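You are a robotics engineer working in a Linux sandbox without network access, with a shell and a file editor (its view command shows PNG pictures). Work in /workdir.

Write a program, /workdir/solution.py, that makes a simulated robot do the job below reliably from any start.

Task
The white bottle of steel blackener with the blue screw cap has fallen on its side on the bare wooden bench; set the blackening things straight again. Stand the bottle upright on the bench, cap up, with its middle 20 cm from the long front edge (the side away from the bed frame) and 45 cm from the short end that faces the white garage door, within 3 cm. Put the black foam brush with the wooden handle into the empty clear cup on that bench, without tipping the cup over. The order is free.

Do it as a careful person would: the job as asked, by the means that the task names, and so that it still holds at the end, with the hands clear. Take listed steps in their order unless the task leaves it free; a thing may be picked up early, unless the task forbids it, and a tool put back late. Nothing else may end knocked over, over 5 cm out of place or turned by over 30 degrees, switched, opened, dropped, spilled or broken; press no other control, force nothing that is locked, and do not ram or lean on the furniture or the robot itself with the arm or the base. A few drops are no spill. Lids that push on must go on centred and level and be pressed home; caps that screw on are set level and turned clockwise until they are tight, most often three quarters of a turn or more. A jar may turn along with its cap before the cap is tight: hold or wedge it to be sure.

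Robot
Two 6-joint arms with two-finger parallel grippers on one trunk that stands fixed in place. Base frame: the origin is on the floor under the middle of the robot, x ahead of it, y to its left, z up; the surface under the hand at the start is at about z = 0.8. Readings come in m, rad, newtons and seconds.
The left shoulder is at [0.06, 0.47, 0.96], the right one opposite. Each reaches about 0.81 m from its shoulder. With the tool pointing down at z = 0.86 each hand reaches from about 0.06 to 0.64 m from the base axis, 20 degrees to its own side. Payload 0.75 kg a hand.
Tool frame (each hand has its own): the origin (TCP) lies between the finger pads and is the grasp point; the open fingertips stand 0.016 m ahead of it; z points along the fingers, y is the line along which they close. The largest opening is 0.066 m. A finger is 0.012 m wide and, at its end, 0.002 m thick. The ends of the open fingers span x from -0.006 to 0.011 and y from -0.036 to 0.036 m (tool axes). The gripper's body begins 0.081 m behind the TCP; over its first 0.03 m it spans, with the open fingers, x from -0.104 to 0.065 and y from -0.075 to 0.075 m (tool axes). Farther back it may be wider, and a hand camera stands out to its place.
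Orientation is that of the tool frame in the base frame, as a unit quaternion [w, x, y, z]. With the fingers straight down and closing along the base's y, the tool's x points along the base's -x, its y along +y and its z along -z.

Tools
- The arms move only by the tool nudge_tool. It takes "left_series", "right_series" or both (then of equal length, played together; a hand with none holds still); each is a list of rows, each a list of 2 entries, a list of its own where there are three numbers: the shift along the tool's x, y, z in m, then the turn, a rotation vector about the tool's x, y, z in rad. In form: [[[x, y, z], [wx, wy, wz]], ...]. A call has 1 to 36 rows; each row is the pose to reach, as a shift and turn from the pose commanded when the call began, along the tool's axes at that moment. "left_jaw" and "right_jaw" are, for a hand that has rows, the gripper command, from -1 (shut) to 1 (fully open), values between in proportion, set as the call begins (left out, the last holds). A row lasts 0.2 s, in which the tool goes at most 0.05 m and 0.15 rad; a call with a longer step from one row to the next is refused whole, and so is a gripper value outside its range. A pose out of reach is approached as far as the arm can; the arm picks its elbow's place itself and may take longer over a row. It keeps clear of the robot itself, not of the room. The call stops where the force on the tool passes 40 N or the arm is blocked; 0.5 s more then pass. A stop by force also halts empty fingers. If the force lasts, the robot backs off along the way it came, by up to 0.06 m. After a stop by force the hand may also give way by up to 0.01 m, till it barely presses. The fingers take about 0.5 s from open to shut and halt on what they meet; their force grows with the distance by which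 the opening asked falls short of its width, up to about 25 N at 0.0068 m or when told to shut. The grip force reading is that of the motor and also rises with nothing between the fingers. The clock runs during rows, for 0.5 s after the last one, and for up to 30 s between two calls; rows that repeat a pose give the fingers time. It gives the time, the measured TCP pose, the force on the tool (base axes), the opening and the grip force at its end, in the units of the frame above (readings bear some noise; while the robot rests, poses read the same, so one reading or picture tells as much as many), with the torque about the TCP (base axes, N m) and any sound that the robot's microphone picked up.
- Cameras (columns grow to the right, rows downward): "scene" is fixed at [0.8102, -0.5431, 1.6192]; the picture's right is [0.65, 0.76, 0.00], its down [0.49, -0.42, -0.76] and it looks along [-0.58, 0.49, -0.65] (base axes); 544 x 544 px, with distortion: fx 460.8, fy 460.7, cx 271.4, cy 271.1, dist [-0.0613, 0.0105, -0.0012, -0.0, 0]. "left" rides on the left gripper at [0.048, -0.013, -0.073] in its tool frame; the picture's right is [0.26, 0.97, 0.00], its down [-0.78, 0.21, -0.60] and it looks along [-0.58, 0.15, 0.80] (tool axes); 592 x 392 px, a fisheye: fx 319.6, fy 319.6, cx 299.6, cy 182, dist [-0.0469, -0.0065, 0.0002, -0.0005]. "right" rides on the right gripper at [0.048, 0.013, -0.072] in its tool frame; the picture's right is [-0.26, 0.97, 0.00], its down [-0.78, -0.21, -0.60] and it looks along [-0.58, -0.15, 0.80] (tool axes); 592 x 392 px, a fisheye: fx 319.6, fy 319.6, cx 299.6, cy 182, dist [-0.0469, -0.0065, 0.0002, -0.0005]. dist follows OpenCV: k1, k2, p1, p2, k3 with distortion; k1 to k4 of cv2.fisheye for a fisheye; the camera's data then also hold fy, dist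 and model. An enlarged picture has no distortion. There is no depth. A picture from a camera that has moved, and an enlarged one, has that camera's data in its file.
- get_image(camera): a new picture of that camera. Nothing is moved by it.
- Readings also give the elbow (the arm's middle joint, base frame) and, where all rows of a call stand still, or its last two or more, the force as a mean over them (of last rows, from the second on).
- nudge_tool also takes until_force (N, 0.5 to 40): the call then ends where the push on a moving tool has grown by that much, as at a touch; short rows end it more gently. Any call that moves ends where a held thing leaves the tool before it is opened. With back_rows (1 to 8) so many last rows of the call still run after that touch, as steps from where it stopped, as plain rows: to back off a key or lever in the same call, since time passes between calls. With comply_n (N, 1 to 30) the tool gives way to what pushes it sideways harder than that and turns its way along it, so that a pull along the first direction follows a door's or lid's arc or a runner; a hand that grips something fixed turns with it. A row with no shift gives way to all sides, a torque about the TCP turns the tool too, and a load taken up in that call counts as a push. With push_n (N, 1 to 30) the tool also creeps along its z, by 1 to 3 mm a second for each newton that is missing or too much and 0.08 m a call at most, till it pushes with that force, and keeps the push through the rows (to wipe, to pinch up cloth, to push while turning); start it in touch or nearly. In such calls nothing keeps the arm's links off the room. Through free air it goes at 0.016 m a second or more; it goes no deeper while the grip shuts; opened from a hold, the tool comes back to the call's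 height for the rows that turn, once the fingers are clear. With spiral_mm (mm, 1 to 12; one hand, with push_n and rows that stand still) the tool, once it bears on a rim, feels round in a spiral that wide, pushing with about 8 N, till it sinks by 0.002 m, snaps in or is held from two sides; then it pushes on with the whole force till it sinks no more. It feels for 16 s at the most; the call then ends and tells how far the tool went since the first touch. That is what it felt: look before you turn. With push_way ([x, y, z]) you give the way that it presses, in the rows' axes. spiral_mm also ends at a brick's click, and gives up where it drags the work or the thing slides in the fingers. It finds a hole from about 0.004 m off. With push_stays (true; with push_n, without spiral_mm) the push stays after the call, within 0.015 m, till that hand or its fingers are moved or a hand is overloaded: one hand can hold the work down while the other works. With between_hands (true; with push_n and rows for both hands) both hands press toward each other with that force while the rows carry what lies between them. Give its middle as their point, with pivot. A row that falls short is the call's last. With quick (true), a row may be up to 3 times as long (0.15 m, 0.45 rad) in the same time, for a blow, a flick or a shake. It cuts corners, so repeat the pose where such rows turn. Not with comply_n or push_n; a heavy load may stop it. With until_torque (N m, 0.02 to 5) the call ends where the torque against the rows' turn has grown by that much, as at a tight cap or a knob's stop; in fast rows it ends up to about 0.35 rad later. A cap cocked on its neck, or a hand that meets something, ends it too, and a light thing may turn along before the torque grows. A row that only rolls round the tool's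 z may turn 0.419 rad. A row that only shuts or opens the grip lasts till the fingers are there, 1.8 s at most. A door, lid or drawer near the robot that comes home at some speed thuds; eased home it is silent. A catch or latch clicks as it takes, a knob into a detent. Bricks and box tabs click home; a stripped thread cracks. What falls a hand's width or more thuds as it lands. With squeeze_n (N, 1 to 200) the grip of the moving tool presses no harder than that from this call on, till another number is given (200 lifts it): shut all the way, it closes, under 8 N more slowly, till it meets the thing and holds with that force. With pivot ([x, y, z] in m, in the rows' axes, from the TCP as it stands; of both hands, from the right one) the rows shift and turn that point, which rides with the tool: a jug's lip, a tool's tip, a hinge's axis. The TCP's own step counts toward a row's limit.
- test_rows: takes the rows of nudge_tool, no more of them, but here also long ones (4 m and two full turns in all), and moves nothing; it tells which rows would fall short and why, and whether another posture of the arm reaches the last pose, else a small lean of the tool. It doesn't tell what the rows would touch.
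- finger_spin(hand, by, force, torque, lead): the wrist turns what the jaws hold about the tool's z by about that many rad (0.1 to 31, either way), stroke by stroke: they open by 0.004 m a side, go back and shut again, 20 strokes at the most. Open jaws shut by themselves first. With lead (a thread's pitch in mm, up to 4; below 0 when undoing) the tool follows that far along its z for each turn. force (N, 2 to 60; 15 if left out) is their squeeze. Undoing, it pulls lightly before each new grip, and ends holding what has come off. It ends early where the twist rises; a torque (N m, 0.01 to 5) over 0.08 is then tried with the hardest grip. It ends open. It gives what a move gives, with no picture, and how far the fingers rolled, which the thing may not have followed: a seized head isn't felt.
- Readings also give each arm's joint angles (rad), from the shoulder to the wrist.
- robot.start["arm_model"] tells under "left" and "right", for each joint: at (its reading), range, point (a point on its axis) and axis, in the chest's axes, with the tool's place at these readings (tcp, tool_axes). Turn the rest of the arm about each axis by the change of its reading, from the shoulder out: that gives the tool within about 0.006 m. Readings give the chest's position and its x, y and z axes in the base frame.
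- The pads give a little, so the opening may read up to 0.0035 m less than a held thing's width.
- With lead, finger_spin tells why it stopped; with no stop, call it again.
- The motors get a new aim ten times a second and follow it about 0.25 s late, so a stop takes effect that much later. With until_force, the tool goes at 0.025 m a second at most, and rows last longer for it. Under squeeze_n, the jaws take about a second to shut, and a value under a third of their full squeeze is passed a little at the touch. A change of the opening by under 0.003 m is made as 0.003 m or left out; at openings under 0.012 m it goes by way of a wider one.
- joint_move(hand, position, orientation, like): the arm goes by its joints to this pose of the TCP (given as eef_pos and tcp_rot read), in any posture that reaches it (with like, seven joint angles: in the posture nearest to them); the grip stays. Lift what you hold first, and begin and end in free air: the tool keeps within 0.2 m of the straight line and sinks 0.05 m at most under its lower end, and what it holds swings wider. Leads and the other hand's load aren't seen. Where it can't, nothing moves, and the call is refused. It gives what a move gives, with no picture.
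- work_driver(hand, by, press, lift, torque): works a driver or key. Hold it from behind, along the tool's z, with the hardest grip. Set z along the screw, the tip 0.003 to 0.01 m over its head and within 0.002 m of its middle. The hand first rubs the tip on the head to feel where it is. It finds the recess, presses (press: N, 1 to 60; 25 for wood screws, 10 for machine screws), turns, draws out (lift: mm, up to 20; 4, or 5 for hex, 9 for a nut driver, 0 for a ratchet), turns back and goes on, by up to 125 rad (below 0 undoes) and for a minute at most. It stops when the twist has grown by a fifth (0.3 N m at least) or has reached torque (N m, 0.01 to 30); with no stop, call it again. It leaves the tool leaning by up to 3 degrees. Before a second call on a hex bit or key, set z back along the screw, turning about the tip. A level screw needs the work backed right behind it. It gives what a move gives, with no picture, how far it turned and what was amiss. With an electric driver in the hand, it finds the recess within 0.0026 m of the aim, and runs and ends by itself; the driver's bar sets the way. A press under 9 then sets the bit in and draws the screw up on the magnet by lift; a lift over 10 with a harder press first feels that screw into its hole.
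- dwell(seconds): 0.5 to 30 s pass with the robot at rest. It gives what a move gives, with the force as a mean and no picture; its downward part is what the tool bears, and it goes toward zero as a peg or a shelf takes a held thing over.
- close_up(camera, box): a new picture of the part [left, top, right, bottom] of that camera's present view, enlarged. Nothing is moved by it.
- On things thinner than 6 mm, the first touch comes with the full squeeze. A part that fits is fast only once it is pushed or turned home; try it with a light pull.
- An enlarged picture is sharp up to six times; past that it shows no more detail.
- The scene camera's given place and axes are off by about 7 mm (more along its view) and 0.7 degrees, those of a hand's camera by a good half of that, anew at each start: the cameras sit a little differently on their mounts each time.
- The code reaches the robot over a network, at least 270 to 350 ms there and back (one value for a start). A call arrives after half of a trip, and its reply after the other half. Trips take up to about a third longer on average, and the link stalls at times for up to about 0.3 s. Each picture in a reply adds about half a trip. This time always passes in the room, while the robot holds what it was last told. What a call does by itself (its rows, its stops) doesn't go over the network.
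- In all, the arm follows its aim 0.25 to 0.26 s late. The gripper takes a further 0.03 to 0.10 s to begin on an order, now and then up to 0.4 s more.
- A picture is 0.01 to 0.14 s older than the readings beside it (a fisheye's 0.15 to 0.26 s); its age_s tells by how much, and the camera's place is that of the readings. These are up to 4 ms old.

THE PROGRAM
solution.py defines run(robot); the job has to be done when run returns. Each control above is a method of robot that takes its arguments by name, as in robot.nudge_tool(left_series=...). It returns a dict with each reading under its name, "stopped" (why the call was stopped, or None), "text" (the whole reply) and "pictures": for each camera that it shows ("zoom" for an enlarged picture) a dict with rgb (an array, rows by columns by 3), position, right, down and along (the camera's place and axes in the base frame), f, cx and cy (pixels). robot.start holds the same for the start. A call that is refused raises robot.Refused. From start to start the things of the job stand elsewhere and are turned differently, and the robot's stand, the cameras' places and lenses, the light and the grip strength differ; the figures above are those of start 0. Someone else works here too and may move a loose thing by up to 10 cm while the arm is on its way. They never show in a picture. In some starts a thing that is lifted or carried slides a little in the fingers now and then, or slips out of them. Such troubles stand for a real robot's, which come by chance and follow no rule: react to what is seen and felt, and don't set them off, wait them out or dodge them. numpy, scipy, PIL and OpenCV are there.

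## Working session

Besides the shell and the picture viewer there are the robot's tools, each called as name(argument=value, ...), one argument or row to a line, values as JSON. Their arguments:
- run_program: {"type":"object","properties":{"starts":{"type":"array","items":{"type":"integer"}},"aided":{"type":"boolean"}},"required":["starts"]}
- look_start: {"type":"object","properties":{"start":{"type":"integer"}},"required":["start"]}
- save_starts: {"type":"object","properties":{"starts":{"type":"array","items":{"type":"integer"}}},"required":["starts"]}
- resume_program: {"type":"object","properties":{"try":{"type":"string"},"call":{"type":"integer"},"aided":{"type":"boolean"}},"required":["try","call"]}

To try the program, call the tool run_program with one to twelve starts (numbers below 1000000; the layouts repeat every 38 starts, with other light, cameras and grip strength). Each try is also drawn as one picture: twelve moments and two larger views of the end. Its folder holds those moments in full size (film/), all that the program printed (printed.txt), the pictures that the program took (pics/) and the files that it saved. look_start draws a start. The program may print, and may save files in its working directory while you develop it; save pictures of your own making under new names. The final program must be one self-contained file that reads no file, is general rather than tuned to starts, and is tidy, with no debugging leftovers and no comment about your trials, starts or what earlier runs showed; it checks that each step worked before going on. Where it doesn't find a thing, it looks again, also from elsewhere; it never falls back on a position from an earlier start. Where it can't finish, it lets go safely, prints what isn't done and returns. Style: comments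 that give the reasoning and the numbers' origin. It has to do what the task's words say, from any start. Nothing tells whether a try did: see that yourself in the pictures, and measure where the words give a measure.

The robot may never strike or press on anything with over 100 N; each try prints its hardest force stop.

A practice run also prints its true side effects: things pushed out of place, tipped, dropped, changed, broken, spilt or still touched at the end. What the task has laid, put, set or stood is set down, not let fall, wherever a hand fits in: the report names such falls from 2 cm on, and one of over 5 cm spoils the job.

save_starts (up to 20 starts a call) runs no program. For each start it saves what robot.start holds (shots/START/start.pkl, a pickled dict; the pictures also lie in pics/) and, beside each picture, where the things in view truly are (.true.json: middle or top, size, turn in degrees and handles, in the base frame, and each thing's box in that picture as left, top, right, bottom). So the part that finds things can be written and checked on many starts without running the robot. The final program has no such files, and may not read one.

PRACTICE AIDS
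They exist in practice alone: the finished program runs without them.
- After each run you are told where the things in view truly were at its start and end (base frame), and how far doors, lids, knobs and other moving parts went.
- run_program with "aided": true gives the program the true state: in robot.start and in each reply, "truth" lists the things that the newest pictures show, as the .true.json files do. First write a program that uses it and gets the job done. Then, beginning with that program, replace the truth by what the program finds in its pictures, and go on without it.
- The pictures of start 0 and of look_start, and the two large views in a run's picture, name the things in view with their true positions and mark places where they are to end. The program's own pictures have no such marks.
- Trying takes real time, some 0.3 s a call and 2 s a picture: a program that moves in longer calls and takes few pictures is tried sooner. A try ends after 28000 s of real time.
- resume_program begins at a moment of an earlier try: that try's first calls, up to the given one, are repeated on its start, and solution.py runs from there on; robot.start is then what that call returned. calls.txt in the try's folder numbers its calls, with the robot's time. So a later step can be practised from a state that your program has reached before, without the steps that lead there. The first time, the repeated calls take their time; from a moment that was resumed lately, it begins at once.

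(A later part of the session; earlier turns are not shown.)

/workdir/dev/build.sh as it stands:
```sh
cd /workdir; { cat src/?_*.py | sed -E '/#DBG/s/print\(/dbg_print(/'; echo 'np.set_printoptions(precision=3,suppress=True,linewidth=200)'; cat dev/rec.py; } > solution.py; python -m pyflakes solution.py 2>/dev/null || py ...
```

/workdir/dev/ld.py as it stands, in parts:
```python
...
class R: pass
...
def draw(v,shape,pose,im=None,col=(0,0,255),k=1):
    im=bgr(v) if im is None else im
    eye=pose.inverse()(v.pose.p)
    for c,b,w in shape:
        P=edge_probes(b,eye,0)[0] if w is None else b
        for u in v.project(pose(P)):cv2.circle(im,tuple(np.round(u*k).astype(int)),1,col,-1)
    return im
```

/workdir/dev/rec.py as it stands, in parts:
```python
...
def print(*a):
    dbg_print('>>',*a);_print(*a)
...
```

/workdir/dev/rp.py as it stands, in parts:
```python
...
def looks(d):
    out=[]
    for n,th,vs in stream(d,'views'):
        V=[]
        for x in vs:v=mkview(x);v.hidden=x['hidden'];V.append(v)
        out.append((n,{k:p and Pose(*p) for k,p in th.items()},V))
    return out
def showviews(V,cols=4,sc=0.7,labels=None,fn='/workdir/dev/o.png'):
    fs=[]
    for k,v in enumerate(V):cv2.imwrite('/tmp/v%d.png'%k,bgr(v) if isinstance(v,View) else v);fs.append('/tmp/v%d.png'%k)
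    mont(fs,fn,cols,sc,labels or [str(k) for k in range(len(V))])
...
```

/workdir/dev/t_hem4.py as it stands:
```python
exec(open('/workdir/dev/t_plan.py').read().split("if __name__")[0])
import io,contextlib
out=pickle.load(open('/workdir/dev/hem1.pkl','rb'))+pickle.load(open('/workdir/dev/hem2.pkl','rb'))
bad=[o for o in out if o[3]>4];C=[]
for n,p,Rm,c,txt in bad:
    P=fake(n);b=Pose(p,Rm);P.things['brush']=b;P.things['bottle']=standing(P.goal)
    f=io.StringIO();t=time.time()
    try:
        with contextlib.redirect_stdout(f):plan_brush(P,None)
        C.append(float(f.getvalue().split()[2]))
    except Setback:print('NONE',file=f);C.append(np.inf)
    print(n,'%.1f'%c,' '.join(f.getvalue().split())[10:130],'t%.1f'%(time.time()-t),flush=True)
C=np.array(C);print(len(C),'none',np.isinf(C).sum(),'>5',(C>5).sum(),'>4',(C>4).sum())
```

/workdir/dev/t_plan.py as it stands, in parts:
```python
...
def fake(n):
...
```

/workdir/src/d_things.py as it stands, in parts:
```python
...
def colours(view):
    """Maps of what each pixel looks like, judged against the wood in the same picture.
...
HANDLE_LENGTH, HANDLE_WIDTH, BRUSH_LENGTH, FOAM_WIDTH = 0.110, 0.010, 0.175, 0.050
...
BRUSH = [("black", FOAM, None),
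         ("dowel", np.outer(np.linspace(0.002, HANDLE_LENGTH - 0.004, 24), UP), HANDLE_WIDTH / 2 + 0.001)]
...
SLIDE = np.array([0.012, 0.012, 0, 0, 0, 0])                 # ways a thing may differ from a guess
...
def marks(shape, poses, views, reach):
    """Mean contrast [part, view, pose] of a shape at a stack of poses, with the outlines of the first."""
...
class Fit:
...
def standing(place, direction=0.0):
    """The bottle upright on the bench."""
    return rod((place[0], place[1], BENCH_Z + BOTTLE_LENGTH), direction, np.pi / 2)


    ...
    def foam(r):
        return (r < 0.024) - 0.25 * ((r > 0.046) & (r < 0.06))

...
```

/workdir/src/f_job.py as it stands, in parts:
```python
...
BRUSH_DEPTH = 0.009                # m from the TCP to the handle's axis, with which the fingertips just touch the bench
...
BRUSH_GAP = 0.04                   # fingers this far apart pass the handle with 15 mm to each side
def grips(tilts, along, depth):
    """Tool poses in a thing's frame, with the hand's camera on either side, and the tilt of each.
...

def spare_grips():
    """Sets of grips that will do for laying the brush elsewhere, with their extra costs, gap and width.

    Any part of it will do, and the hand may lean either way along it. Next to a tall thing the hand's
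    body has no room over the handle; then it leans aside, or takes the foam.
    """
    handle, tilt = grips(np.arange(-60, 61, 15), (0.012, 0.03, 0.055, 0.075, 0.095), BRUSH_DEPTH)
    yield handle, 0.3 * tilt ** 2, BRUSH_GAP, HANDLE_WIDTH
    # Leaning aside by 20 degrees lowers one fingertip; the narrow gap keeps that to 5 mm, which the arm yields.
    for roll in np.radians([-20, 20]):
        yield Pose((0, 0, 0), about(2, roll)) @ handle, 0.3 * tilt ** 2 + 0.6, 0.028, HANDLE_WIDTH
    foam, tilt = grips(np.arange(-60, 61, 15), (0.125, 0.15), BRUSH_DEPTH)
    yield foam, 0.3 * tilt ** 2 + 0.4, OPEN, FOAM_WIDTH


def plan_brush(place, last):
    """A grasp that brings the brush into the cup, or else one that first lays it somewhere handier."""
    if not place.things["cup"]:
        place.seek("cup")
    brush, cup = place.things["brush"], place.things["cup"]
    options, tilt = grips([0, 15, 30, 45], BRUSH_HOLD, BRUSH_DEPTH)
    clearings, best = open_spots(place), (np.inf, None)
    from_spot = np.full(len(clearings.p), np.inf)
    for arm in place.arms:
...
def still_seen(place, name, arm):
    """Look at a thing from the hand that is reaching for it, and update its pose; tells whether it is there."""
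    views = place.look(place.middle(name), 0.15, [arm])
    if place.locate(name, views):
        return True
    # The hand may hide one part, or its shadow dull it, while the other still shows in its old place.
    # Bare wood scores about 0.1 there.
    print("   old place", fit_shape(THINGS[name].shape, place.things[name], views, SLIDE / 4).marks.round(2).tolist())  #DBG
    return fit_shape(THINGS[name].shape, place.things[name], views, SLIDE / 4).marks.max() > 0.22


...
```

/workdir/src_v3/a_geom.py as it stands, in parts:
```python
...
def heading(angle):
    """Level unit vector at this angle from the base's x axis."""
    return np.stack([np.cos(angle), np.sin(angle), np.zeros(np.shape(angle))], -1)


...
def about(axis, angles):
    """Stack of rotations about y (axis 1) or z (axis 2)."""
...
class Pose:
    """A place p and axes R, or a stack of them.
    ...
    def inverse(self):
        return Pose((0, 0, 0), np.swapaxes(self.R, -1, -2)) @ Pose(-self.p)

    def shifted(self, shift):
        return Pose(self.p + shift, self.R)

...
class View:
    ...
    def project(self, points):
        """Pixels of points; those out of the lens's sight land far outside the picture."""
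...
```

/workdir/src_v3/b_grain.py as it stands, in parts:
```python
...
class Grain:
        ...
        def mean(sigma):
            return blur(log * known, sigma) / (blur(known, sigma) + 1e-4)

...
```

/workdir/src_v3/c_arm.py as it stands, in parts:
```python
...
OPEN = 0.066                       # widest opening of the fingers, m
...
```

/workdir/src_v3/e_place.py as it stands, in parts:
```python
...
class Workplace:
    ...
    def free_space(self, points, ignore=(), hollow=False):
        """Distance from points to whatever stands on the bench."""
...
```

```bash
cd /workdir && awk -F'[][]' '$2>=50 && $2<=77' runs/025_start11/dbg.txt | cut -c1-170; awk -F'[][]' '$2>=106 && $2<=112' runs/025_start4/dbg.txt | cut -c1-170
python - <<'EOF'
p='src/f_job.py';s=open(p).read()
a=s.index('def spare_grips():');b=s.index('def plan_brush(place, last):')
s=s[:a]+'''def spare_grips():
    """Sets of grips that will do for laying the brush elsewhere, with their extra costs, gap and width.

    Any part of it will do, and the hand may lean either way along it. Next to a tall thing the hand's
    body has no room over the handle; then it leans aside, or takes the foam.
    """
    on_handle, on_foam = (0.012, 0.03, 0.055, 0.075, 0.095), (0.125, 0.15)
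    # Leaning aside lowers one fingertip. At 20 degrees and a narrow gap both still get 4 mm past the axis.
    for along, aside, gap, width, extra in ((on_handle, 0, BRUSH_GAP, HANDLE_WIDTH, 0),
                                            (on_foam, 0, OPEN, FOAM_WIDTH, 0.3),
                                            (on_handle, -20, 0.028, HANDLE_WIDTH, 0.8),
                                            (on_handle, 20, 0.028, HANDLE_WIDTH, 0.8)):
        options, tilt = grips(np.arange(-45, 46, 15), along, BRUSH_DEPTH)
        options = Pose((0, 0, 0), about(2, np.radians(aside))) @ options
        tips = options([(x, side * (gap / 2 + 0.003), 0.016) for x in (-0.006, 0.011) for side in (-1, 1)])
        # The bench is 8 mm under the axis. Aiming deeper than 2 mm into it would press with over 5 N.
        sunk = (-0.010 - tips[..., 0].min(1)).clip(0)
        yield options.shifted(np.outer(sunk, (1, 0, 0))), extra + 0.3 * tilt ** 2, gap, width


'''+s[b:]
open(p,'w').write(s)
EOF
python dev/t_hem4.py | tail -1
```

```text
[55]    fix left (array([ 0.3, -0.1,  2.2, -6.3,  0.3,  1. ]), np.int64(119), 0.4)
[56]    fix right (array([ 0.3,  2. ,  0.9, -5.1,  3.9, -7.1]), np.int64(44), 0.9)
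[56]    cup sure 0.44 (array([ 0.5  , -0.197,  0.8  ]), array([0., 0., 1.]))
[56]    brush sure 0.80 (array([ 0.376, -0.095,  0.808]), array([0., 1., 0.]))
[56]    plan brush -7.12 SHIFT right 0.028 [-0.94  0.34  0.  ] 0.08 -9.38 [ 0.37 -0.1 ] [0. 1.]
[60]    fix right (array([ 0.6, -0.4, -1.8, -5.8,  2.9, -0.6]), np.int64(112), 0.5)
[60]    brush sure 0.29 (array([ 0.378, -0.095,  0.808]), array([-0.02,  1.  ,  0.  ]))
[60]    plan brush -7.71 SHIFT right 0.028 [-0.94  0.34  0.  ] 0.08 -9.98 [ 0.37 -0.1 ] [0. 1.]
[63]    fix right (array([ 0.6, -0.4, -1.3, -5. , -0.8, -4.1]), np.int64(92), 0.5)
[63]    brush sure 0.41 (array([ 0.377, -0.094,  0.808]), array([0.02, 1.  , 0.  ]))
[63]    plan brush -7.71 SHIFT right 0.028 [-0.94  0.34  0.  ] 0.08 -9.98 [ 0.37 -0.1 ] [0. 1.]
[67]    fix right (array([-0. , -0.8, -1.1, -3.6, -1.4, -2.1]), np.int64(178), 0.4)
[67]    brush sure 0.15 (array([ 0.381, -0.095,  0.808]), array([-0.05,  1.  ,  0.  ]))
[67]    old place [[0.29, 0.11], [0.46, 0.13]]
[70]    fix right (array([ 0.5, -0.5, -0.9, -2.3, -0.8, -3.8]), np.int64(125), 0.5)
[70]    brush sure 0.15 (array([ 0.377, -0.092,  0.808]), array([0.03, 1.  , 0.  ]))
[70]    old place [[0.25, 0.05], [0.12, 0.27]]
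[73]    fix right (array([ 0.9, -0.9, -0.5, -2.2, -0.9,  0.4]), np.int64(96), 0.6)
[73]    brush sure 0.05 (array([ 0.378, -0.095,  0.808]), array([-0.,  1.,  0.]))
[73]    old place [[0.27, 0.17], [0.0, 0.0]]
[76]    fix right (array([ 1.8,  0.1, -1.1,  1.1, -3.4,  3.7]), np.int64(55), 1.2)
[76]    brush sure 0.08 (array([ 0.365, -0.117,  0.808]), array([-0.16,  0.99,  0.  ]))
[76]    old place [[0.14, 0.19], [0.0, 0.0]]
[76] >> Setback: the brush has been moved
[107]    fix right (array([ 0.1, -0.4, -0.4, -1. , -2.7, -1.2]), np.int64(89), 0.6)
[107]    brush sure 0.30 (array([ 0.436, -0.369,  0.809]), array([-0.08, -1.  , -0.  ]))
[110]    fix right (array([-0.4, -0.8,  0.5, -1.7, -3.4,  3.8]), np.int64(78), 0.6)
[110]    brush sure 0.31 (array([ 0.435, -0.369,  0.809]), array([-0.07, -1.  , -0.  ]))
[110]    before settling brush [-2.9  0.8  6.2 -3.2  3.9 -1.3] [-28.4, -4.5, 22.4]
[110]    at grasp [-2.9  0.8  6.2 -3.2  3.9 -1.3]
[111] STOP stopped in row 1 (right hand): the force on the tool passed its limit at 53 N (the readings are from after the stop); the commanded pose is now the measured on
[111] >> Setback: the robot stopped: stopped in row 1 (right hand): the force on the tool passed its limit at 53 N (the readings are from after the stop); the commanded p
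62 none 2 >5 7 >4 15
```

```bash
cd /workdir && cat dev/rp.py
```

```text
exec(open('/workdir/dev/ld.py').read())
import os
def stream(d,name):
    if os.path.exists(d+'/'+name+'.pkl'):yield from pickle.load(open(d+'/'+name+'.pkl','rb'));return
    f=open(d+'/'+name+'.stream','rb')
    while True:
        try:yield pickle.load(f)
        except (EOFError,pickle.UnpicklingError):return
class Replay:
    class Refused(Exception):pass
    def __init__(s,d):
        s.L=list(stream(d,'log'));s.start=s.L[0][2];s.i=0
    def __getattr__(s,name):
        def f(**k):
            s.i+=1;n,kk,r=s.L[s.i];assert n==name,(s.i,n,name);return r
        return f
def surveyed(d):
    import os
    r=Replay(d);P=Workplace(r);P.survey(0.0);return P,r
def show_field(P,fn='/workdir/dev/o.png',extra=()):
    H=(P.field<0).sum(2);im=cv2.applyColorMap(np.uint8(np.clip(H*9,0,255)),cv2.COLORMAP_JET);im[H==0]=(255,255,255)
    im=cv2.resize(im,None,fx=8,fy=8,interpolation=cv2.INTER_NEAREST)
    px=lambda p:tuple(np.round(((p-GRID_ORIGIN)[1::-1]/VOXEL+0.5)*8).astype(int))
    for n,pose in P.things.items():
        if pose:
            for b in THINGS[n].bodies:cv2.polylines(im,[cv2.convexHull(np.array([px(p) for p in pose(b)]))],True,(0,0,0),1)
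    cv2.circle(im,px(P.goal),28,(0,160,0),1)
    cv2.imwrite(fn,im[200:800,150:1350][::-1,::-1])
def looks(d):
    out=[]
    for n,th,vs in stream(d,'views'):
        V=[]
        for x in vs:v=mkview(x);v.hidden=x['hidden'];V.append(v)
        out.append((n,{k:p and Pose(*p) for k,p in th.items()},V))
    return out
def showviews(V,cols=4,sc=0.7,labels=None,fn='/workdir/dev/o.png'):
    fs=[]
    for k,v in enumerate(V):cv2.imwrite('/tmp/v%d.png'%k,bgr(v) if isinstance(v,View) else v);fs.append('/tmp/v%d.png'%k)
    mont(fs,fn,cols,sc,labels or [str(k) for k in range(len(V))])
def survey_views(d):
    import os
    fn=d+'/sv.pkl'
    if not os.path.exists(fn):
        got=[];loc=Workplace.locate
        class Done(Exception):pass
        def grab(self,name,views):got.append([self.scene]+views);raise Done
        Workplace.locate=grab
        try:surveyed(d)
        except Done:pass
        Workplace.locate=loc
        pickle.dump([dict(rgb=v.rgb,f=v.f,c=v.c,k=v.k,fisheye=v.fisheye,pose=(v.pose.p,v.pose.R),given=(v.given.p,v.given.R),hidden=v.hidden) for v in got[0]],open(fn,'wb'))
    V=[]
    for x in pickle.load(open(fn,'rb')):v=mkview(x);v.hidden=x['hidden'];V.append(v)
    return V
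```

```bash
cd /workdir && cat > dev/t.py <<'EOF'
exec(open('/workdir/dev/rp.py').read())
L=looks('runs/025_start11');V=[];lab=[]
for n,th,vs in L:
    if n in(67,73,76):
        for v in vs:V.append(cv2.resize(draw(v,BRUSH,th['brush']),None,fx=392/v.rgb.shape[0],fy=392/v.rgb.shape[0]));lab.append(str(n))
showviews(V,4,0.8,lab)
EOF
python dev/t.py
```

```text
(no output)
```

View /workdir/dev/o.png

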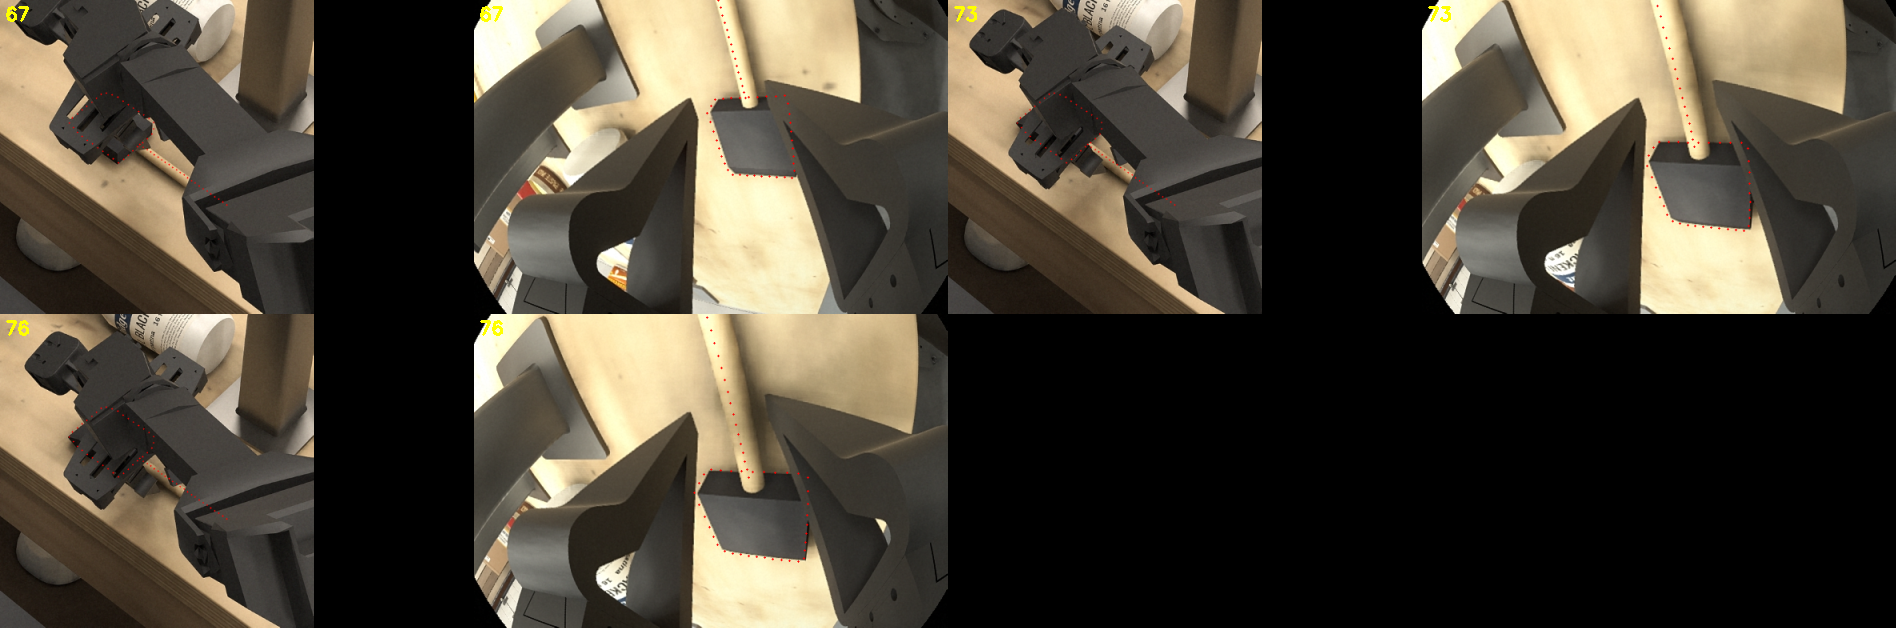

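```bash
cd /workdir && cat > dev/t.py <<'EOF'
exec(open('/workdir/dev/rp.py').read())
L=looks('runs/025_start11');V=[];lab=[]
for n,th,vs in L:
    if n in(67,76):
        v=vs[1];m=colours(v)
        for k in('black','wood'):
            im=np.repeat(np.uint8(m[k]*255)[...,None],3,2);im[v.hidden]=im[v.hidden]//2+(90,0,0);V.append(draw(v,BRUSH,th['brush'],im));lab.append(k)
        u=np.round(v.project(th['brush']((0.008,0,0.135)))).astype(int);print(v.rgb[u[1],u[0]],v.rgb[300:330,320:340].reshape(-1,3).mean(0))
showviews(V,2,1,lab)
EOF
python dev/t.py
```

```text
[104 102  98] [249.957 234.515 186.02 ]
[98 96 91] [254.445 245.723 198.843]
```

View /workdir/dev/o.png

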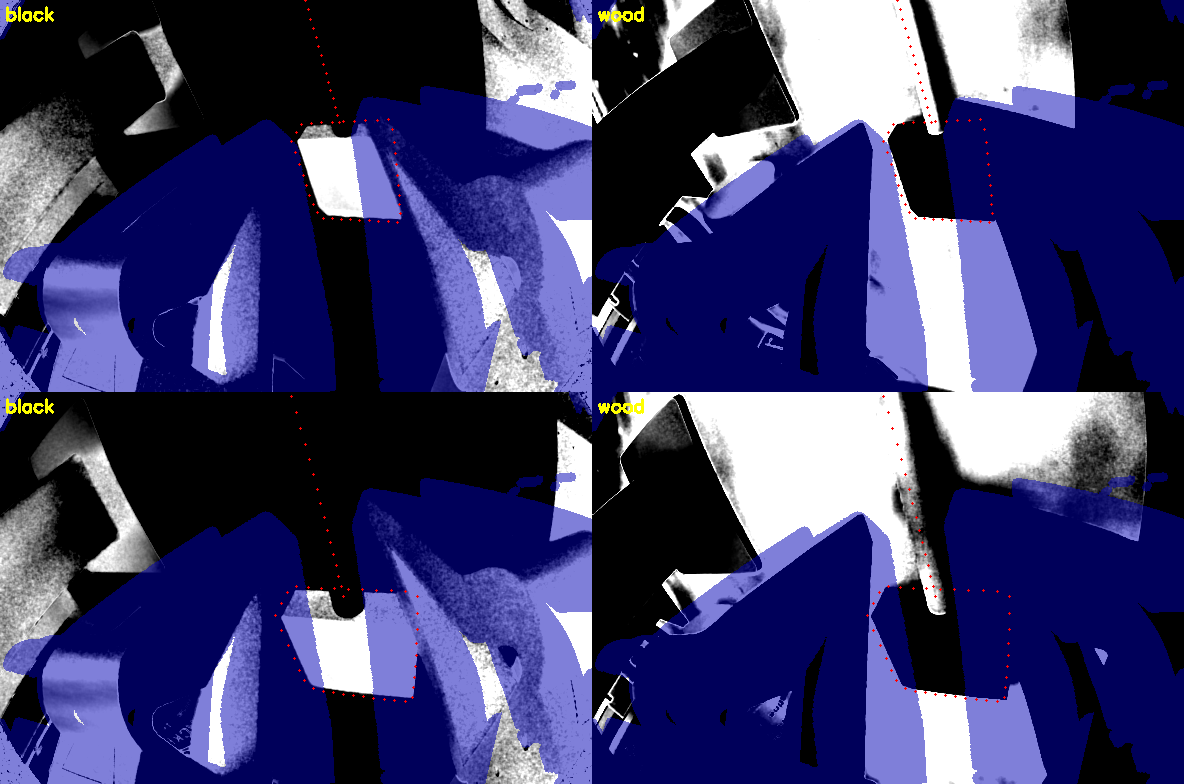

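```bash
cd /workdir && cat > dev/t.py <<'EOF'
import glob,re,json,numpy as np
rows=[]
for f in sorted(glob.glob('runs/0*/dbg.txt')):
    T={};est={};name=None
    for l in open(f):
        m=re.search(r'TRUE (\w+ \w+) (\[.*?\])',l)
        if m:T[m[1].split()[1]]=(int(l[1:l.index(']')]),np.array(json.loads(m[2])))
        m=re.search(r'\]\s+(bottle|brush) sure ([\d.]+)',l)
        if m:
            name=m[1]
            if float(m[2])>=(0.25 if name=='brush' else 0.42) and name in T:est[name]=T[name][1]
        m=re.search(r'old place (.*)',l)
        if m and name in T and name in est:
            rows.append((np.linalg.norm(T[name][1]-est[name]),f[5:-8],l[:l.index(']')+1],name,json.loads(m[1])))
for r in rows:
    if r[0]>0.01:print('MOVED %.3f'%r[0],*r[1:])
still=[r for r in rows if r[0]<=0.01];print(len(still))
for r in still:
    if np.max(r[4])<0.3:print('still',*r[1:])
EOF
python dev/t.py
```

```text
MOVED 0.060 014_start12 [75] brush [[-0.05, -0.01], [0.08, 0.04]]
108
still 017_start26 [75] brush [[0.0], [0.02]]
still 017_start26 [84] brush [[0.0], [0.02]]
still 025_start11 [70] brush [[0.25, 0.05], [0.12, 0.27]]
still 025_start11 [73] brush [[0.27, 0.17], [0.0, 0.0]]
still 025_start11 [76] brush [[0.14, 0.19], [0.0, 0.0]]
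```

```bash
cd /workdir && python - <<'EOF'
p='src/f_job.py';s=open(p).read()
a='''    # Bare wood scores about 0.1 there.
'''
b='''    # Bare wood scores about 0.1 there. At the narrowest gap only a quarter of the foam's outline is in sight.
    enough = 0.22 if arm.gap > 0.035 else 0.14
'''
assert a in s;s=s.replace(a,b)
a='views, SLIDE / 4).marks.max() > 0.22';assert a in s;s=s.replace(a,'views, SLIDE / 4).marks.max() > enough')
open(p,'w').write(s)
EOF
cat > dev/t_hem5.py <<'EOF'
exec(open('/workdir/dev/t_plan.py').read().split("if __name__")[0])
import io,contextlib
name=sys.argv[1];rng=np.random.default_rng(3);out=[]
for n in range(38):
    P=fake(n);b0=P.things[name];k=0
    if name!='bottle':P.things['bottle']=standing(P.goal)
    for _ in range(200):
        b=b0.shifted(rng.uniform(0.05,0.10)*heading(rng.uniform(0,6.28)))
        if name=='cup':pts,r=np.array([b.p]),0.045
        else:pts,r=b([(0,0,z) for z in(.0,.04,.08,.13)]),np.array([0.016,0.033,0.033,0.033])
        pts=pts.copy();pts[:,2]=0.815
        if (P.free_space(pts,[name])-r).min()<-0.004 or P.edges.inverse()(pts)[:,0].min()<0.03:continue
        P.things[name]=b;k+=1;f=io.StringIO()
        try:
            with contextlib.redirect_stdout(f):(plan_bottle if name=='bottle' else plan_brush)(P,None)
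            c=float(f.getvalue().split()[2])
        except Setback:c=np.inf
        out.append((n,b.p.copy(),b.R.copy(),c,f.getvalue()))
        if c>5:print(n,b.p[:2],(b.p-b0.p)[:2],c,' '.join(f.getvalue().split())[:100],flush=True)
        if k==8:break
pickle.dump(out,open('/workdir/dev/hem_%s.pkl'%name,'wb'))
C=np.array([o[3] for o in out]);print(name,len(C),'none',np.isinf(C).sum(),'>5',(C>5).sum(),'>4',(C>4).sum(),'>3',(C>3).sum())
EOF
(OMP_NUM_THREADS=1 timeout 550 python dev/t_hem5.py cup > /tmp/c.txt & OMP_NUM_THREADS=1 timeout 550 python dev/t_hem5.py bottle > /tmp/b.txt; wait); cat /tmp/c.txt /tmp/b.txt
```

```text
23 [ 0.67  -0.005] [0.077 0.018] 5.02 plan brush 5.02 SHIFT right 0.04 [-1. 0. 0.] 0.05 0.02 [ 0.33 -0.09] [ 0.5 -0.9]
23 [0.685 0.007] [0.092 0.03 ] inf 
cup 304 none 1 >5 2 >4 5 >3 12
20 [0.611 0.247] [0.038 0.051] inf 
bottle 304 none 1 >5 1 >4 3 >3 13
```

```bash
cd /workdir && cat > dev/force_spare.py <<'EOF'

_pb=plan_brush;_sg=spare_grips
def _forced(place,last):
    global spare_grips
    n=len(place.tried)
    if n<4:
        o,e,g,w=list(_sg())[(2,3,2,3)[n]]
        if n>=2:e=e-2*(np.abs(o.R[:,2,2])<0.05)
        spare_grips=lambda:[(o,e-10,g,w)]+list(_sg())
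    else:spare_grips=_sg
    return _pb(place,last)
JOBS={"brush":JOBS["brush"]._replace(plan=_forced)}
EOF
sh dev/build.sh && cat dev/force_spare.py >> solution.py && python -c "compile(open('solution.py').read(),'s','exec')"
```

```text
(no output)
```

run_program(
  starts=[4,12,11,36],
  aided=true,
)

```text
start 4: the program ran to its end; ended at 371 s after 188 calls; force stops 0; side effects: none; picture: runs/026_start4/film.png
truly, at the start (base frame, m): blackener bottle middle [0.573, 0.117, 0.835], turned 1.0 degrees; bare bench top top [0.755, 0.035, 0.8], turned -90.0 degrees; foam brush middle [0.417, -0.235, 0.808], turned -119.0 degrees; mixing cup middle [0.56, -0.256, 0.862], turned 162.0 degrees
truly, at the end (base frame, m): blackener bottle middle [0.573, 0.117, 0.835], turned 1.0 degrees; bare bench top top [0.755, 0.035, 0.8], turned -90.0 degrees; foam brush middle [0.574, -0.232, 0.887], turned -120.0 degrees; mixing cup middle [0.56, -0.256, 0.862], turned 162.0 degrees
Setback: the fingers missed the brush
Done: the bottle stands on its place and the brush is in the cup.

start 12: the program ran to its end; ended at 403 s after 220 calls; force stops 0; side effects: none; picture: runs/026_start12/film.png
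truly, at the start (base frame, m): blackener bottle middle [0.523, 0.116, 0.835], turned 1.0 degrees; bare bench top top [0.705, 0.035, 0.8], turned -90.0 degrees; foam brush middle [0.352, -0.16, 0.808], turned -85.0 degrees; mixing cup middle [0.507, -0.207, 0.862], turned 105.0 degrees; steel centre leg middle [0.515, -0.045, 0.9], turned -90.0 degrees
truly, at the end (base frame, m): blackener bottle middle [0.523, 0.116, 0.835], turned 1.0 degrees; bare bench top top [0.705, 0.035, 0.8], turned -90.0 degrees; foam brush middle [0.556, -0.245, 0.887], turned -120.0 degrees; mixing cup middle [0.543, -0.269, 0.862], turned 106.0 degrees
Done: the bottle stands on its place and the brush is in the cup.

start 11: the program ran to its end; ended at 395 s after 215 calls; force stops 0; side effects: none; picture: runs/026_start11/film.png
truly, at the start (base frame, m): blackener bottle middle [0.523, 0.117, 0.835], turned 1.0 degrees; foam brush middle [0.376, -0.089, 0.808], turned 110.0 degrees; mixing cup middle [0.498, -0.198, 0.862], turned 86.0 degrees
truly, at the end (base frame, m): blackener bottle middle [0.523, 0.117, 0.835], turned 1.0 degrees; foam brush middle [0.525, -0.194, 0.887], turned -178.0 degrees; mixing cup middle [0.498, -0.198, 0.862], turned 86.0 degrees
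Done: the bottle stands on its place and the brush is in the cup.

start 36: the program ran to its end; ended at 434 s after 218 calls; force stops 0; side effects: none; picture: runs/026_start36/film.png
truly, at the start (base frame, m): blackener bottle middle [0.573, 0.217, 0.835], turned 1.0 degrees; bare bench top top [0.755, 0.135, 0.8], turned -90.0 degrees; foam brush middle [0.424, 0.072, 0.808], turned -116.0 degrees; mixing cup middle [0.501, -0.112, 0.862], turned 94.0 degrees; steel centre leg middle [0.565, 0.055, 0.9], turned -90.0 degrees
truly, at the end (base frame, m): blackener bottle middle [0.573, 0.217, 0.835], turned 1.0 degrees; bare bench top top [0.755, 0.135, 0.8], turned -90.0 degrees; foam brush middle [0.492, -0.085, 0.889], turned -76.0 degrees; mixing cup middle [0.501, -0.113, 0.862], turned 94.0 degrees
Setback: the robot stopped: stopped in row 3 (right hand): the held thing left the tool; the commanded pose is now the measured one
Done: the bottle stands on its place and the brush is in the cup.
```

```bash
cd /workdir && cp dev/final_v1.py solution.py; for s in 4 12 11 36; do echo "=== $s"; grep -v -E ' fix | sure |at grasp|old place|placed|goal' runs/026_start$s/dbg.txt | awk '/plan brush/{p=$0;next} /before settling/{print p} /TRUE foam/{t=$0;next} {if(t)print t;t="";print}' | cut -c1-150 | head -45; done
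```

```text
=== 4
[1]       TRUE blackener bottle [0.573, 0.117, 0.835] 1.0 90
[1]       TRUE foam brush [0.417, -0.235, 0.808] -119.0 0
[1]       TRUE mixing cup [0.56, -0.256, 0.862] 162.0 0
[30]    plan brush -7.14 SHIFT right 0.028 [-0.81  0.3  -0.5 ] 0.1 -9.69 [ 0.43 -0.36] [-0. -1.]
[43]    before settling brush [  3.    0.5   4.6   7.4 -16.8   0.2] [-8.9, -6.0, 9.7]
[45]       TRUE foam brush [0.413, -0.235, 0.808] -120.0 0
[45]    gap 0.0087
[65]    plan brush -7.46 SHIFT right 0.028 [-0.91 -0.33  0.26] 0.01 -9.74 [ 0.43 -0.36] [-0. -1.]
[68]       TRUE foam brush [0.418, -0.522, 0.808] -91.0 0
[78]    before settling brush [-1.   1.3  2.3 -3.5  2.  -5.2] [-13.1, -3.6, 9.6]
[79]    gap 0.0
[79] >> Setback: the fingers missed the brush
[93]    plan brush -9.49 SHIFT right 0.028 [-0.94  0.34  0.  ] 0.01 -11.77 [ 0.43 -0.45] [-0. -1.]
[102]    before settling brush [ 2.6  0.9  2.7 -4.  -3.1  5.7] [9.9, -1.6, 14.1]
[103]       TRUE foam brush [0.42, -0.523, 0.808] -92.0 0
[103]    gap 0.009
[121]    plan brush -8.26 SHIFT right 0.028 [-0.94 -0.34  0.  ] 0.1 -10.68 [ 0.43 -0.45] [ 0.5 -0.9]
[108]       TRUE foam brush [0.424, -0.544, 0.808] -90.0 0
[130]    before settling brush [-0.2  0.9  3.1  2.9 -1.3  7.2] [-19.5, 4.3, 15.7]
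[131]       TRUE foam brush [0.43, -0.544, 0.808] -92.0 0
[131]    gap 0.0087
[154]    plan brush 0.31 right 15.0 True (1, 24) 0.03
[135]       TRUE foam brush [0.469, -0.53, 0.808] -61.0 0
[163]    before settling brush [ 1.   0.4  1.5  1.2 -5.4  8.6] [2.1, 1.7, 9.2]
[164]    gap 0.0087
[167]       TRUE foam brush [0.571, -0.238, 1.046] -119.0 78
[170]    over cup [  3.1   2.5   0.  -13.    7.8 -28.1]
[172]       TRUE foam brush [0.568, -0.241, 0.891] -117.0 78
[172]    in cup [ 0.1 -0.3 -2.  -5.8  0.6 -4.1]
[173]       TRUE foam brush [0.574, -0.232, 0.887] -120.0 72
[188] >> Done: the bottle stands on its place and the brush is in the cup.
[188] maxrss MB 469 cpu 97.548147
=== 12
[1]       TRUE blackener bottle [0.523, 0.116, 0.835] 1.0 90
[1]       TRUE foam brush [0.352, -0.16, 0.808] -85.0 0
[1]       TRUE mixing cup [0.507, -0.207, 0.862] 105.0 0
[25]       TRUE mixing cup [0.543, -0.269, 0.862] 106.0 0
[30]    plan brush -7.02 SHIFT right 0.028 [-0.91  0.33 -0.26] 0.01 -9.56 [ 0.42 -0.36] [ 0.5 -0.9]
[43]    before settling brush [ 2.2 -0.5  3.4  5.2 -3.3 -6.3] [9.9, 3.4, 13.1]
[45]       TRUE foam brush [0.35, -0.159, 0.808] -84.0 0
[45]    gap 0.0089
[65]    plan brush -7.43 SHIFT right 0.028 [-0.91 -0.33 -0.26] 0.1 -9.75 [ 0.42 -0.41] [ 0.5 -0.9]
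[50]       TRUE foam brush [0.462, -0.436, 0.808] -59.0 0
[78]    before settling brush [ 0.2  1.2  2.6  1.7 -0.3 -3.9] [-4.4, -1.6, 13.0]
[79]       TRUE foam brush [0.466, -0.435, 0.808] -61.0 0
[79]    gap 0.0086
[108]    plan brush -9.50 SHIFT right 0.028 [-0.94  0.34  0.  ] 0.06 -11.77 [ 0.42 -0.41] [ 0.5 -0.9]
[83]       TRUE foam brush [0.468, -0.48, 0.808] -61.0 0
[121]    before settling brush [ 2.   0.4  3.5  2.6 -4.4  2.1] [13.1, 3.0, 14.3]
[122]       TRUE foam brush [0.463, -0.483, 0.808] -60.0 0
[122]    gap 0.0086
[143]    plan brush -9.27 SHIFT right 0.028 [-0.94 -0.34  0.  ] 0.1 -11.63 [ 0.42 -0.45] [ 0.5 -0.9]
[127]       TRUE foam brush [0.462, -0.479, 0.808] -60.0 0
[156]    before settling brush [-0.1  0.   4.  -2.1 -7.1  8.6] [-18.5, -0.8, 15.0]
[157]    gap 0.0086
[183]    plan brush 0.31 right 15.0 True (1, 24) 0.03
[161]       TRUE foam brush [0.464, -0.522, 0.808] -61.0 0
[196]    before settling brush [ 0.3  1.3  2.8  2.3 -1.8  3.1] [2.1, 3.1, 15.2]
[197]       TRUE foam brush [0.462, -0.525, 0.808] -60.0 0
[197]    gap 0.0086
[200]       TRUE foam brush [0.555, -0.249, 1.045] -120.0 78
[203]    over cup [  4.9   8.9   1.8 -28.4  16.4 -21.1]
[205]       TRUE foam brush [0.55, -0.256, 0.891] -121.0 80
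[205]    in cup [-0.8  0.3  0.7 -4.4  9.8  0.2]
[206]       TRUE foam brush [0.556, -0.245, 0.887] -120.0 71
[220] >> Done: the bottle stands on its place and the brush is in the cup.
[220] maxrss MB 511 cpu 106.984677
=== 11
[1]       TRUE blackener bottle [0.523, 0.117, 0.835] 1.0 90
[1]       TRUE foam brush [0.376, -0.089, 0.808] 110.0 0
[1]       TRUE mixing cup [0.498, -0.198, 0.862] 86.0 0
[30]    plan brush -7.35 SHIFT right 0.028 [-0.91  0.33 -0.26] 0.1 -9.76 [ 0.38 -0.28] [0. 1.]
[43]    before settling brush [-1.6  0.2  3.2 -0.9  0.8  4.9] [-6.6, -5.0, 12.4]
[45]       TRUE foam brush [0.38, -0.086, 0.808] 111.0 0
[45]    gap 0.0087
[67]    plan brush -7.12 SHIFT right 0.028 [-0.81 -0.3   0.5 ] 0.0 -9.44 [ 0.38 -0.32] [0. 1.]
[50]       TRUE foam brush [0.379, -0.187, 0.809] 90.0 1
[80]    before settling brush [ 0.4 -0.4  1.3 -3.2  2.3 -2.1] [1.1, -3.6, 9.8]
[81]    gap 0.0087
[101]    plan brush -9.34 SHIFT right 0.028 [-0.94  0.34  0.  ] 0.1 -11.69 [ 0.38 -0.32] [0. 1.]
[86]       TRUE foam brush [0.375, -0.232, 0.808] 89.0 0
[114]    before settling brush [-1.4 -0.3  3.7  5.6  2.2  0.1] [-16.4, -12.6, 15.8]
[115]       TRUE foam brush [0.379, -0.232, 0.808] 91.0 0
[115]    gap 0.0087
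[136]    plan brush -8.56 SHIFT right 0.028 [-0.94 -0.34  0.  ] 0.01 -10.88 [ 0.38 -0.37] [0. 1.]
[120]       TRUE foam brush [0.379, -0.234, 0.808] 90.0 0
[149]    before settling brush [ 1.5  0.   2.7 -2.3 -3.1  2.2] [7.7, 1.2, 13.2]
[151]    gap 0.0087
[176]    plan brush 0.37 right 15.0 True (1, 18) 0.03
[156]       TRUE foam brush [0.376, -0.278, 0.808] 89.0 0
[189]    before settling brush [ 0.1 -1.   1.2 -2.6 -2.5  1.5] [2.7, -2.3, 13.5]
[190]       TRUE foam brush [0.379, -0.277, 0.808] 89.0 0
[190]    gap 0.0088
[193]       TRUE foam brush [0.516, -0.194, 1.043] 177.0 78
[196]    over cup [  0.7   5.5  -5.3 -12.1 -14.  -13.9]
[198]       TRUE foam brush [0.515, -0.2, 0.898] 175.0 77
[198]    in cup [0.4 0.3 2.6 1.9 0.5 1.7]
[199]       TRUE foam brush [0.525, -0.194, 0.887] -178.0 72
[215] >> Done: the bottle stands on its place and the brush is in the cup.
[215] maxrss MB 499 cpu 109.025208
=== 36
[1]       TRUE blackener bottle [0.573, 0.217, 0.835] 1.0 90
[1]       TRUE foam brush [0.424, 0.072, 0.808] -116.0 0
[1]       TRUE mixing cup [0.501, -0.112, 0.862] 94.0 0
[32]    plan brush -2.97 SHIFT right 0.028 [-0.81  0.3  -0.5 ] 0.08 -5.65 [ 0.51 -0.27] [-0. -1.]
[45]    before settling brush [-0.6  1.5  0.   3.9  0.2 -0.3] [-20.7, -23.9, 3.5]
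[46]       TRUE foam brush [0.422, 0.074, 0.808] -114.0 0
[46]    gap 0.0085
[66]    plan brush -7.48 SHIFT right 0.028 [-0.91 -0.33  0.26] 0.06 -9.75 [ 0.51 -0.27] [-0. -1.]
[50]       TRUE foam brush [0.516, -0.36, 0.808] -88.0 0
[79]    before settling brush [ 0.8 -0.4 -0.2  2.1  0.1 -5. ] [-12.9, -5.1, 4.8]
[80]       TRUE foam brush [0.52, -0.361, 0.808] -90.0 0
[80]    gap 0.0085
[101]    plan brush -9.35 SHIFT right 0.028 [-0.94  0.34  0.  ] 0.1 -11.69 [ 0.51 -0.31] [-0. -1.]
[85]       TRUE foam brush [0.516, -0.36, 0.809] -91.0 0
[114]    before settling brush [ 1.   1.1  3.2  3.  -8.7 -0.3] [12.3, 2.7, 2.2]
[116]       TRUE foam brush [0.513, -0.36, 0.808] -90.0 0
[116]    gap 0.0085
[137]    plan brush -9.36 SHIFT right 0.028 [-0.94 -0.34  0.  ] 0.01 -11.69 [ 0.51 -0.31] [-0. -1.]
[121]       TRUE foam brush [0.512, -0.407, 0.808] -89.0 0
[150]    before settling brush [-0.1 -0.   0.4  1.4  1.7 -2.5] [-13.2, -3.5, 3.0]
[151]       TRUE foam brush [0.518, -0.408, 0.808] -90.0 0
[151]    gap 0.0081
[155]       TRUE foam brush [0.525, -0.405, 0.817] -87.0 7
[156] STOP stopped in row 3 (right hand): the held thing left the tool; the commanded pose is now the measured one
[156]       TRUE foam brush [0.529, -0.404, 0.808] -91.0 0
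[156] >> Setback: the robot stopped: stopped in row 3 (right hand): the held thing left the tool; the commanded pose is now the measured one
[180]    plan brush 0.25 right 15.0 True (1, 28) 0.02
[193]    before settling brush [ 0.7  1.   0.5  3.3 -0.2  5.6] [4.5, 2.4, 5.9]
[194]    gap 0.0085
[197]       TRUE foam brush [0.498, -0.098, 1.045] -75.0 78
[200]    over cup [ -3.7   2.3  -2.9 -52.2 -45.5 -27.7]
[202]       TRUE foam brush [0.5, -0.095, 0.897] -85.0 81
[202]    in cup [1.1 1.  1.9 3.5 1.3 2.2]
[203]       TRUE foam brush [0.492, -0.085, 0.889] -76.0 74
[218] >> Done: the bottle stands on its place and the brush is in the cup.
[218] maxrss MB 512 cpu 106.527203
```

```bash
cd /workdir; md5sum solution.py dev/final_v1.py; awk -F'[][]' '$2>=46 && $2<=86' runs/026_start4/dbg.txt | grep -v ' fix ' | cut -c1-170; awk -F'[][]' '$2>=150 && $2<=158' runs/026_start36/dbg.txt | cut -c1-150
```

```text
76d6d7e23aa84295494a411986bae6ce  solution.py
76d6d7e23aa84295494a411986bae6ce  dev/final_v1.py
[46]       TRUE foam brush [0.404, -0.239, 0.854] -118.0 0
[47]       TRUE foam brush [0.421, -0.457, 0.866] -91.0 2
[48]       TRUE foam brush [0.422, -0.457, 0.831] -91.0 2
[49]       TRUE foam brush [0.422, -0.457, 0.81] -91.0 2
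[50]       TRUE foam brush [0.425, -0.457, 0.815] -91.0 17
[51]       TRUE foam brush [0.423, -0.457, 0.808] -91.0 0
[58]    cup sure 0.90 (array([ 0.564, -0.252,  0.8  ]), array([0., 0., 1.]))
[58]    brush sure 0.87 (array([ 0.427, -0.367,  0.808]), array([ 0., -1.,  0.]))
[58]    plan brush -6.86 SHIFT right 0.028 [-0.91 -0.33  0.26] 0.01 -9.14 [ 0.43 -0.36] [-0. -1.]
[62]    brush sure 0.23 (array([ 0.432, -0.366,  0.808]), array([ 0., -1.,  0.]))
[62]    old place [[0.39, 0.2], [0.79, 0.87]]
[62]    plan brush -7.46 SHIFT right 0.028 [-0.91 -0.33  0.26] 0.01 -9.74 [ 0.43 -0.36] [-0. -1.]
[65]    brush sure 0.33 (array([ 0.427, -0.367,  0.808]), array([-0., -1.,  0.]))
[65]    plan brush -7.46 SHIFT right 0.028 [-0.91 -0.33  0.26] 0.01 -9.74 [ 0.43 -0.36] [-0. -1.]
[67]       TRUE foam brush [0.42, -0.501, 0.808] -91.0 0
[68]       TRUE foam brush [0.418, -0.522, 0.808] -91.0 0
[69]    brush sure 0.00 (array([ 0.427, -0.386,  0.808]), array([-0.02, -1.  ,  0.  ]))
[69]    old place [[0.0, 0.0], [0.47, -0.0]]
[72]    brush sure 0.00 (array([ 0.426, -0.382,  0.808]), array([-0.02, -1.  ,  0.  ]))
[72]    old place [[-0.0, 0.0], [0.46, -0.01]]
[75]    brush sure 0.00 (array([ 0.425, -0.381,  0.808]), array([ 0., -1.,  0.]))
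[75]    old place [[0.0, 0.0], [0.41, 0.02]]
[78]    brush sure 0.12 (array([ 0.43 , -0.497,  0.808]), array([-0.18,  0.98,  0.  ]))
[78]    old place [[-0.0, 0.0], [0.46, -0.05]]
[78]    before settling brush [-1.   1.3  2.3 -3.5  2.  -5.2] [-13.1, -3.6, 9.6]
[78]    at grasp [-1.   1.3  2.3 -3.5  2.  -5.2]
[79]    gap 0.0
[79] >> Setback: the fingers missed the brush
[150]    fix right (array([-0.4,  1.7, -0.3, -3.5, -5.9, -2.3]), np.int64(72), 0.7)
[150]    brush sure 0.29 (array([ 0.509, -0.317,  0.808]), array([ 0., -1.,  0.]))
[150]    before settling brush [-0.1 -0.   0.4  1.4  1.7 -2.5] [-13.2, -3.5, 3.0]
[150]    at grasp [-0.1 -0.   0.4  1.4  1.7 -2.5]
[151]       TRUE foam brush [0.518, -0.408, 0.808] -90.0 0
[151]    gap 0.0081
[152]       TRUE foam brush [0.52, -0.407, 0.846] -87.0 9
[153]       TRUE foam brush [0.525, -0.405, 0.853] -87.0 10
[154]       TRUE foam brush [0.53, -0.403, 0.822] -86.0 10
[155]       TRUE foam brush [0.525, -0.405, 0.817] -87.0 7
[156] STOP stopped in row 3 (right hand): the held thing left the tool; the commanded pose is now the measured one
[156]       TRUE foam brush [0.529, -0.404, 0.808] -91.0 0
[156] >> Setback: the robot stopped: stopped in row 3 (right hand): the held thing left the tool; the commanded pose is now the measured one
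```

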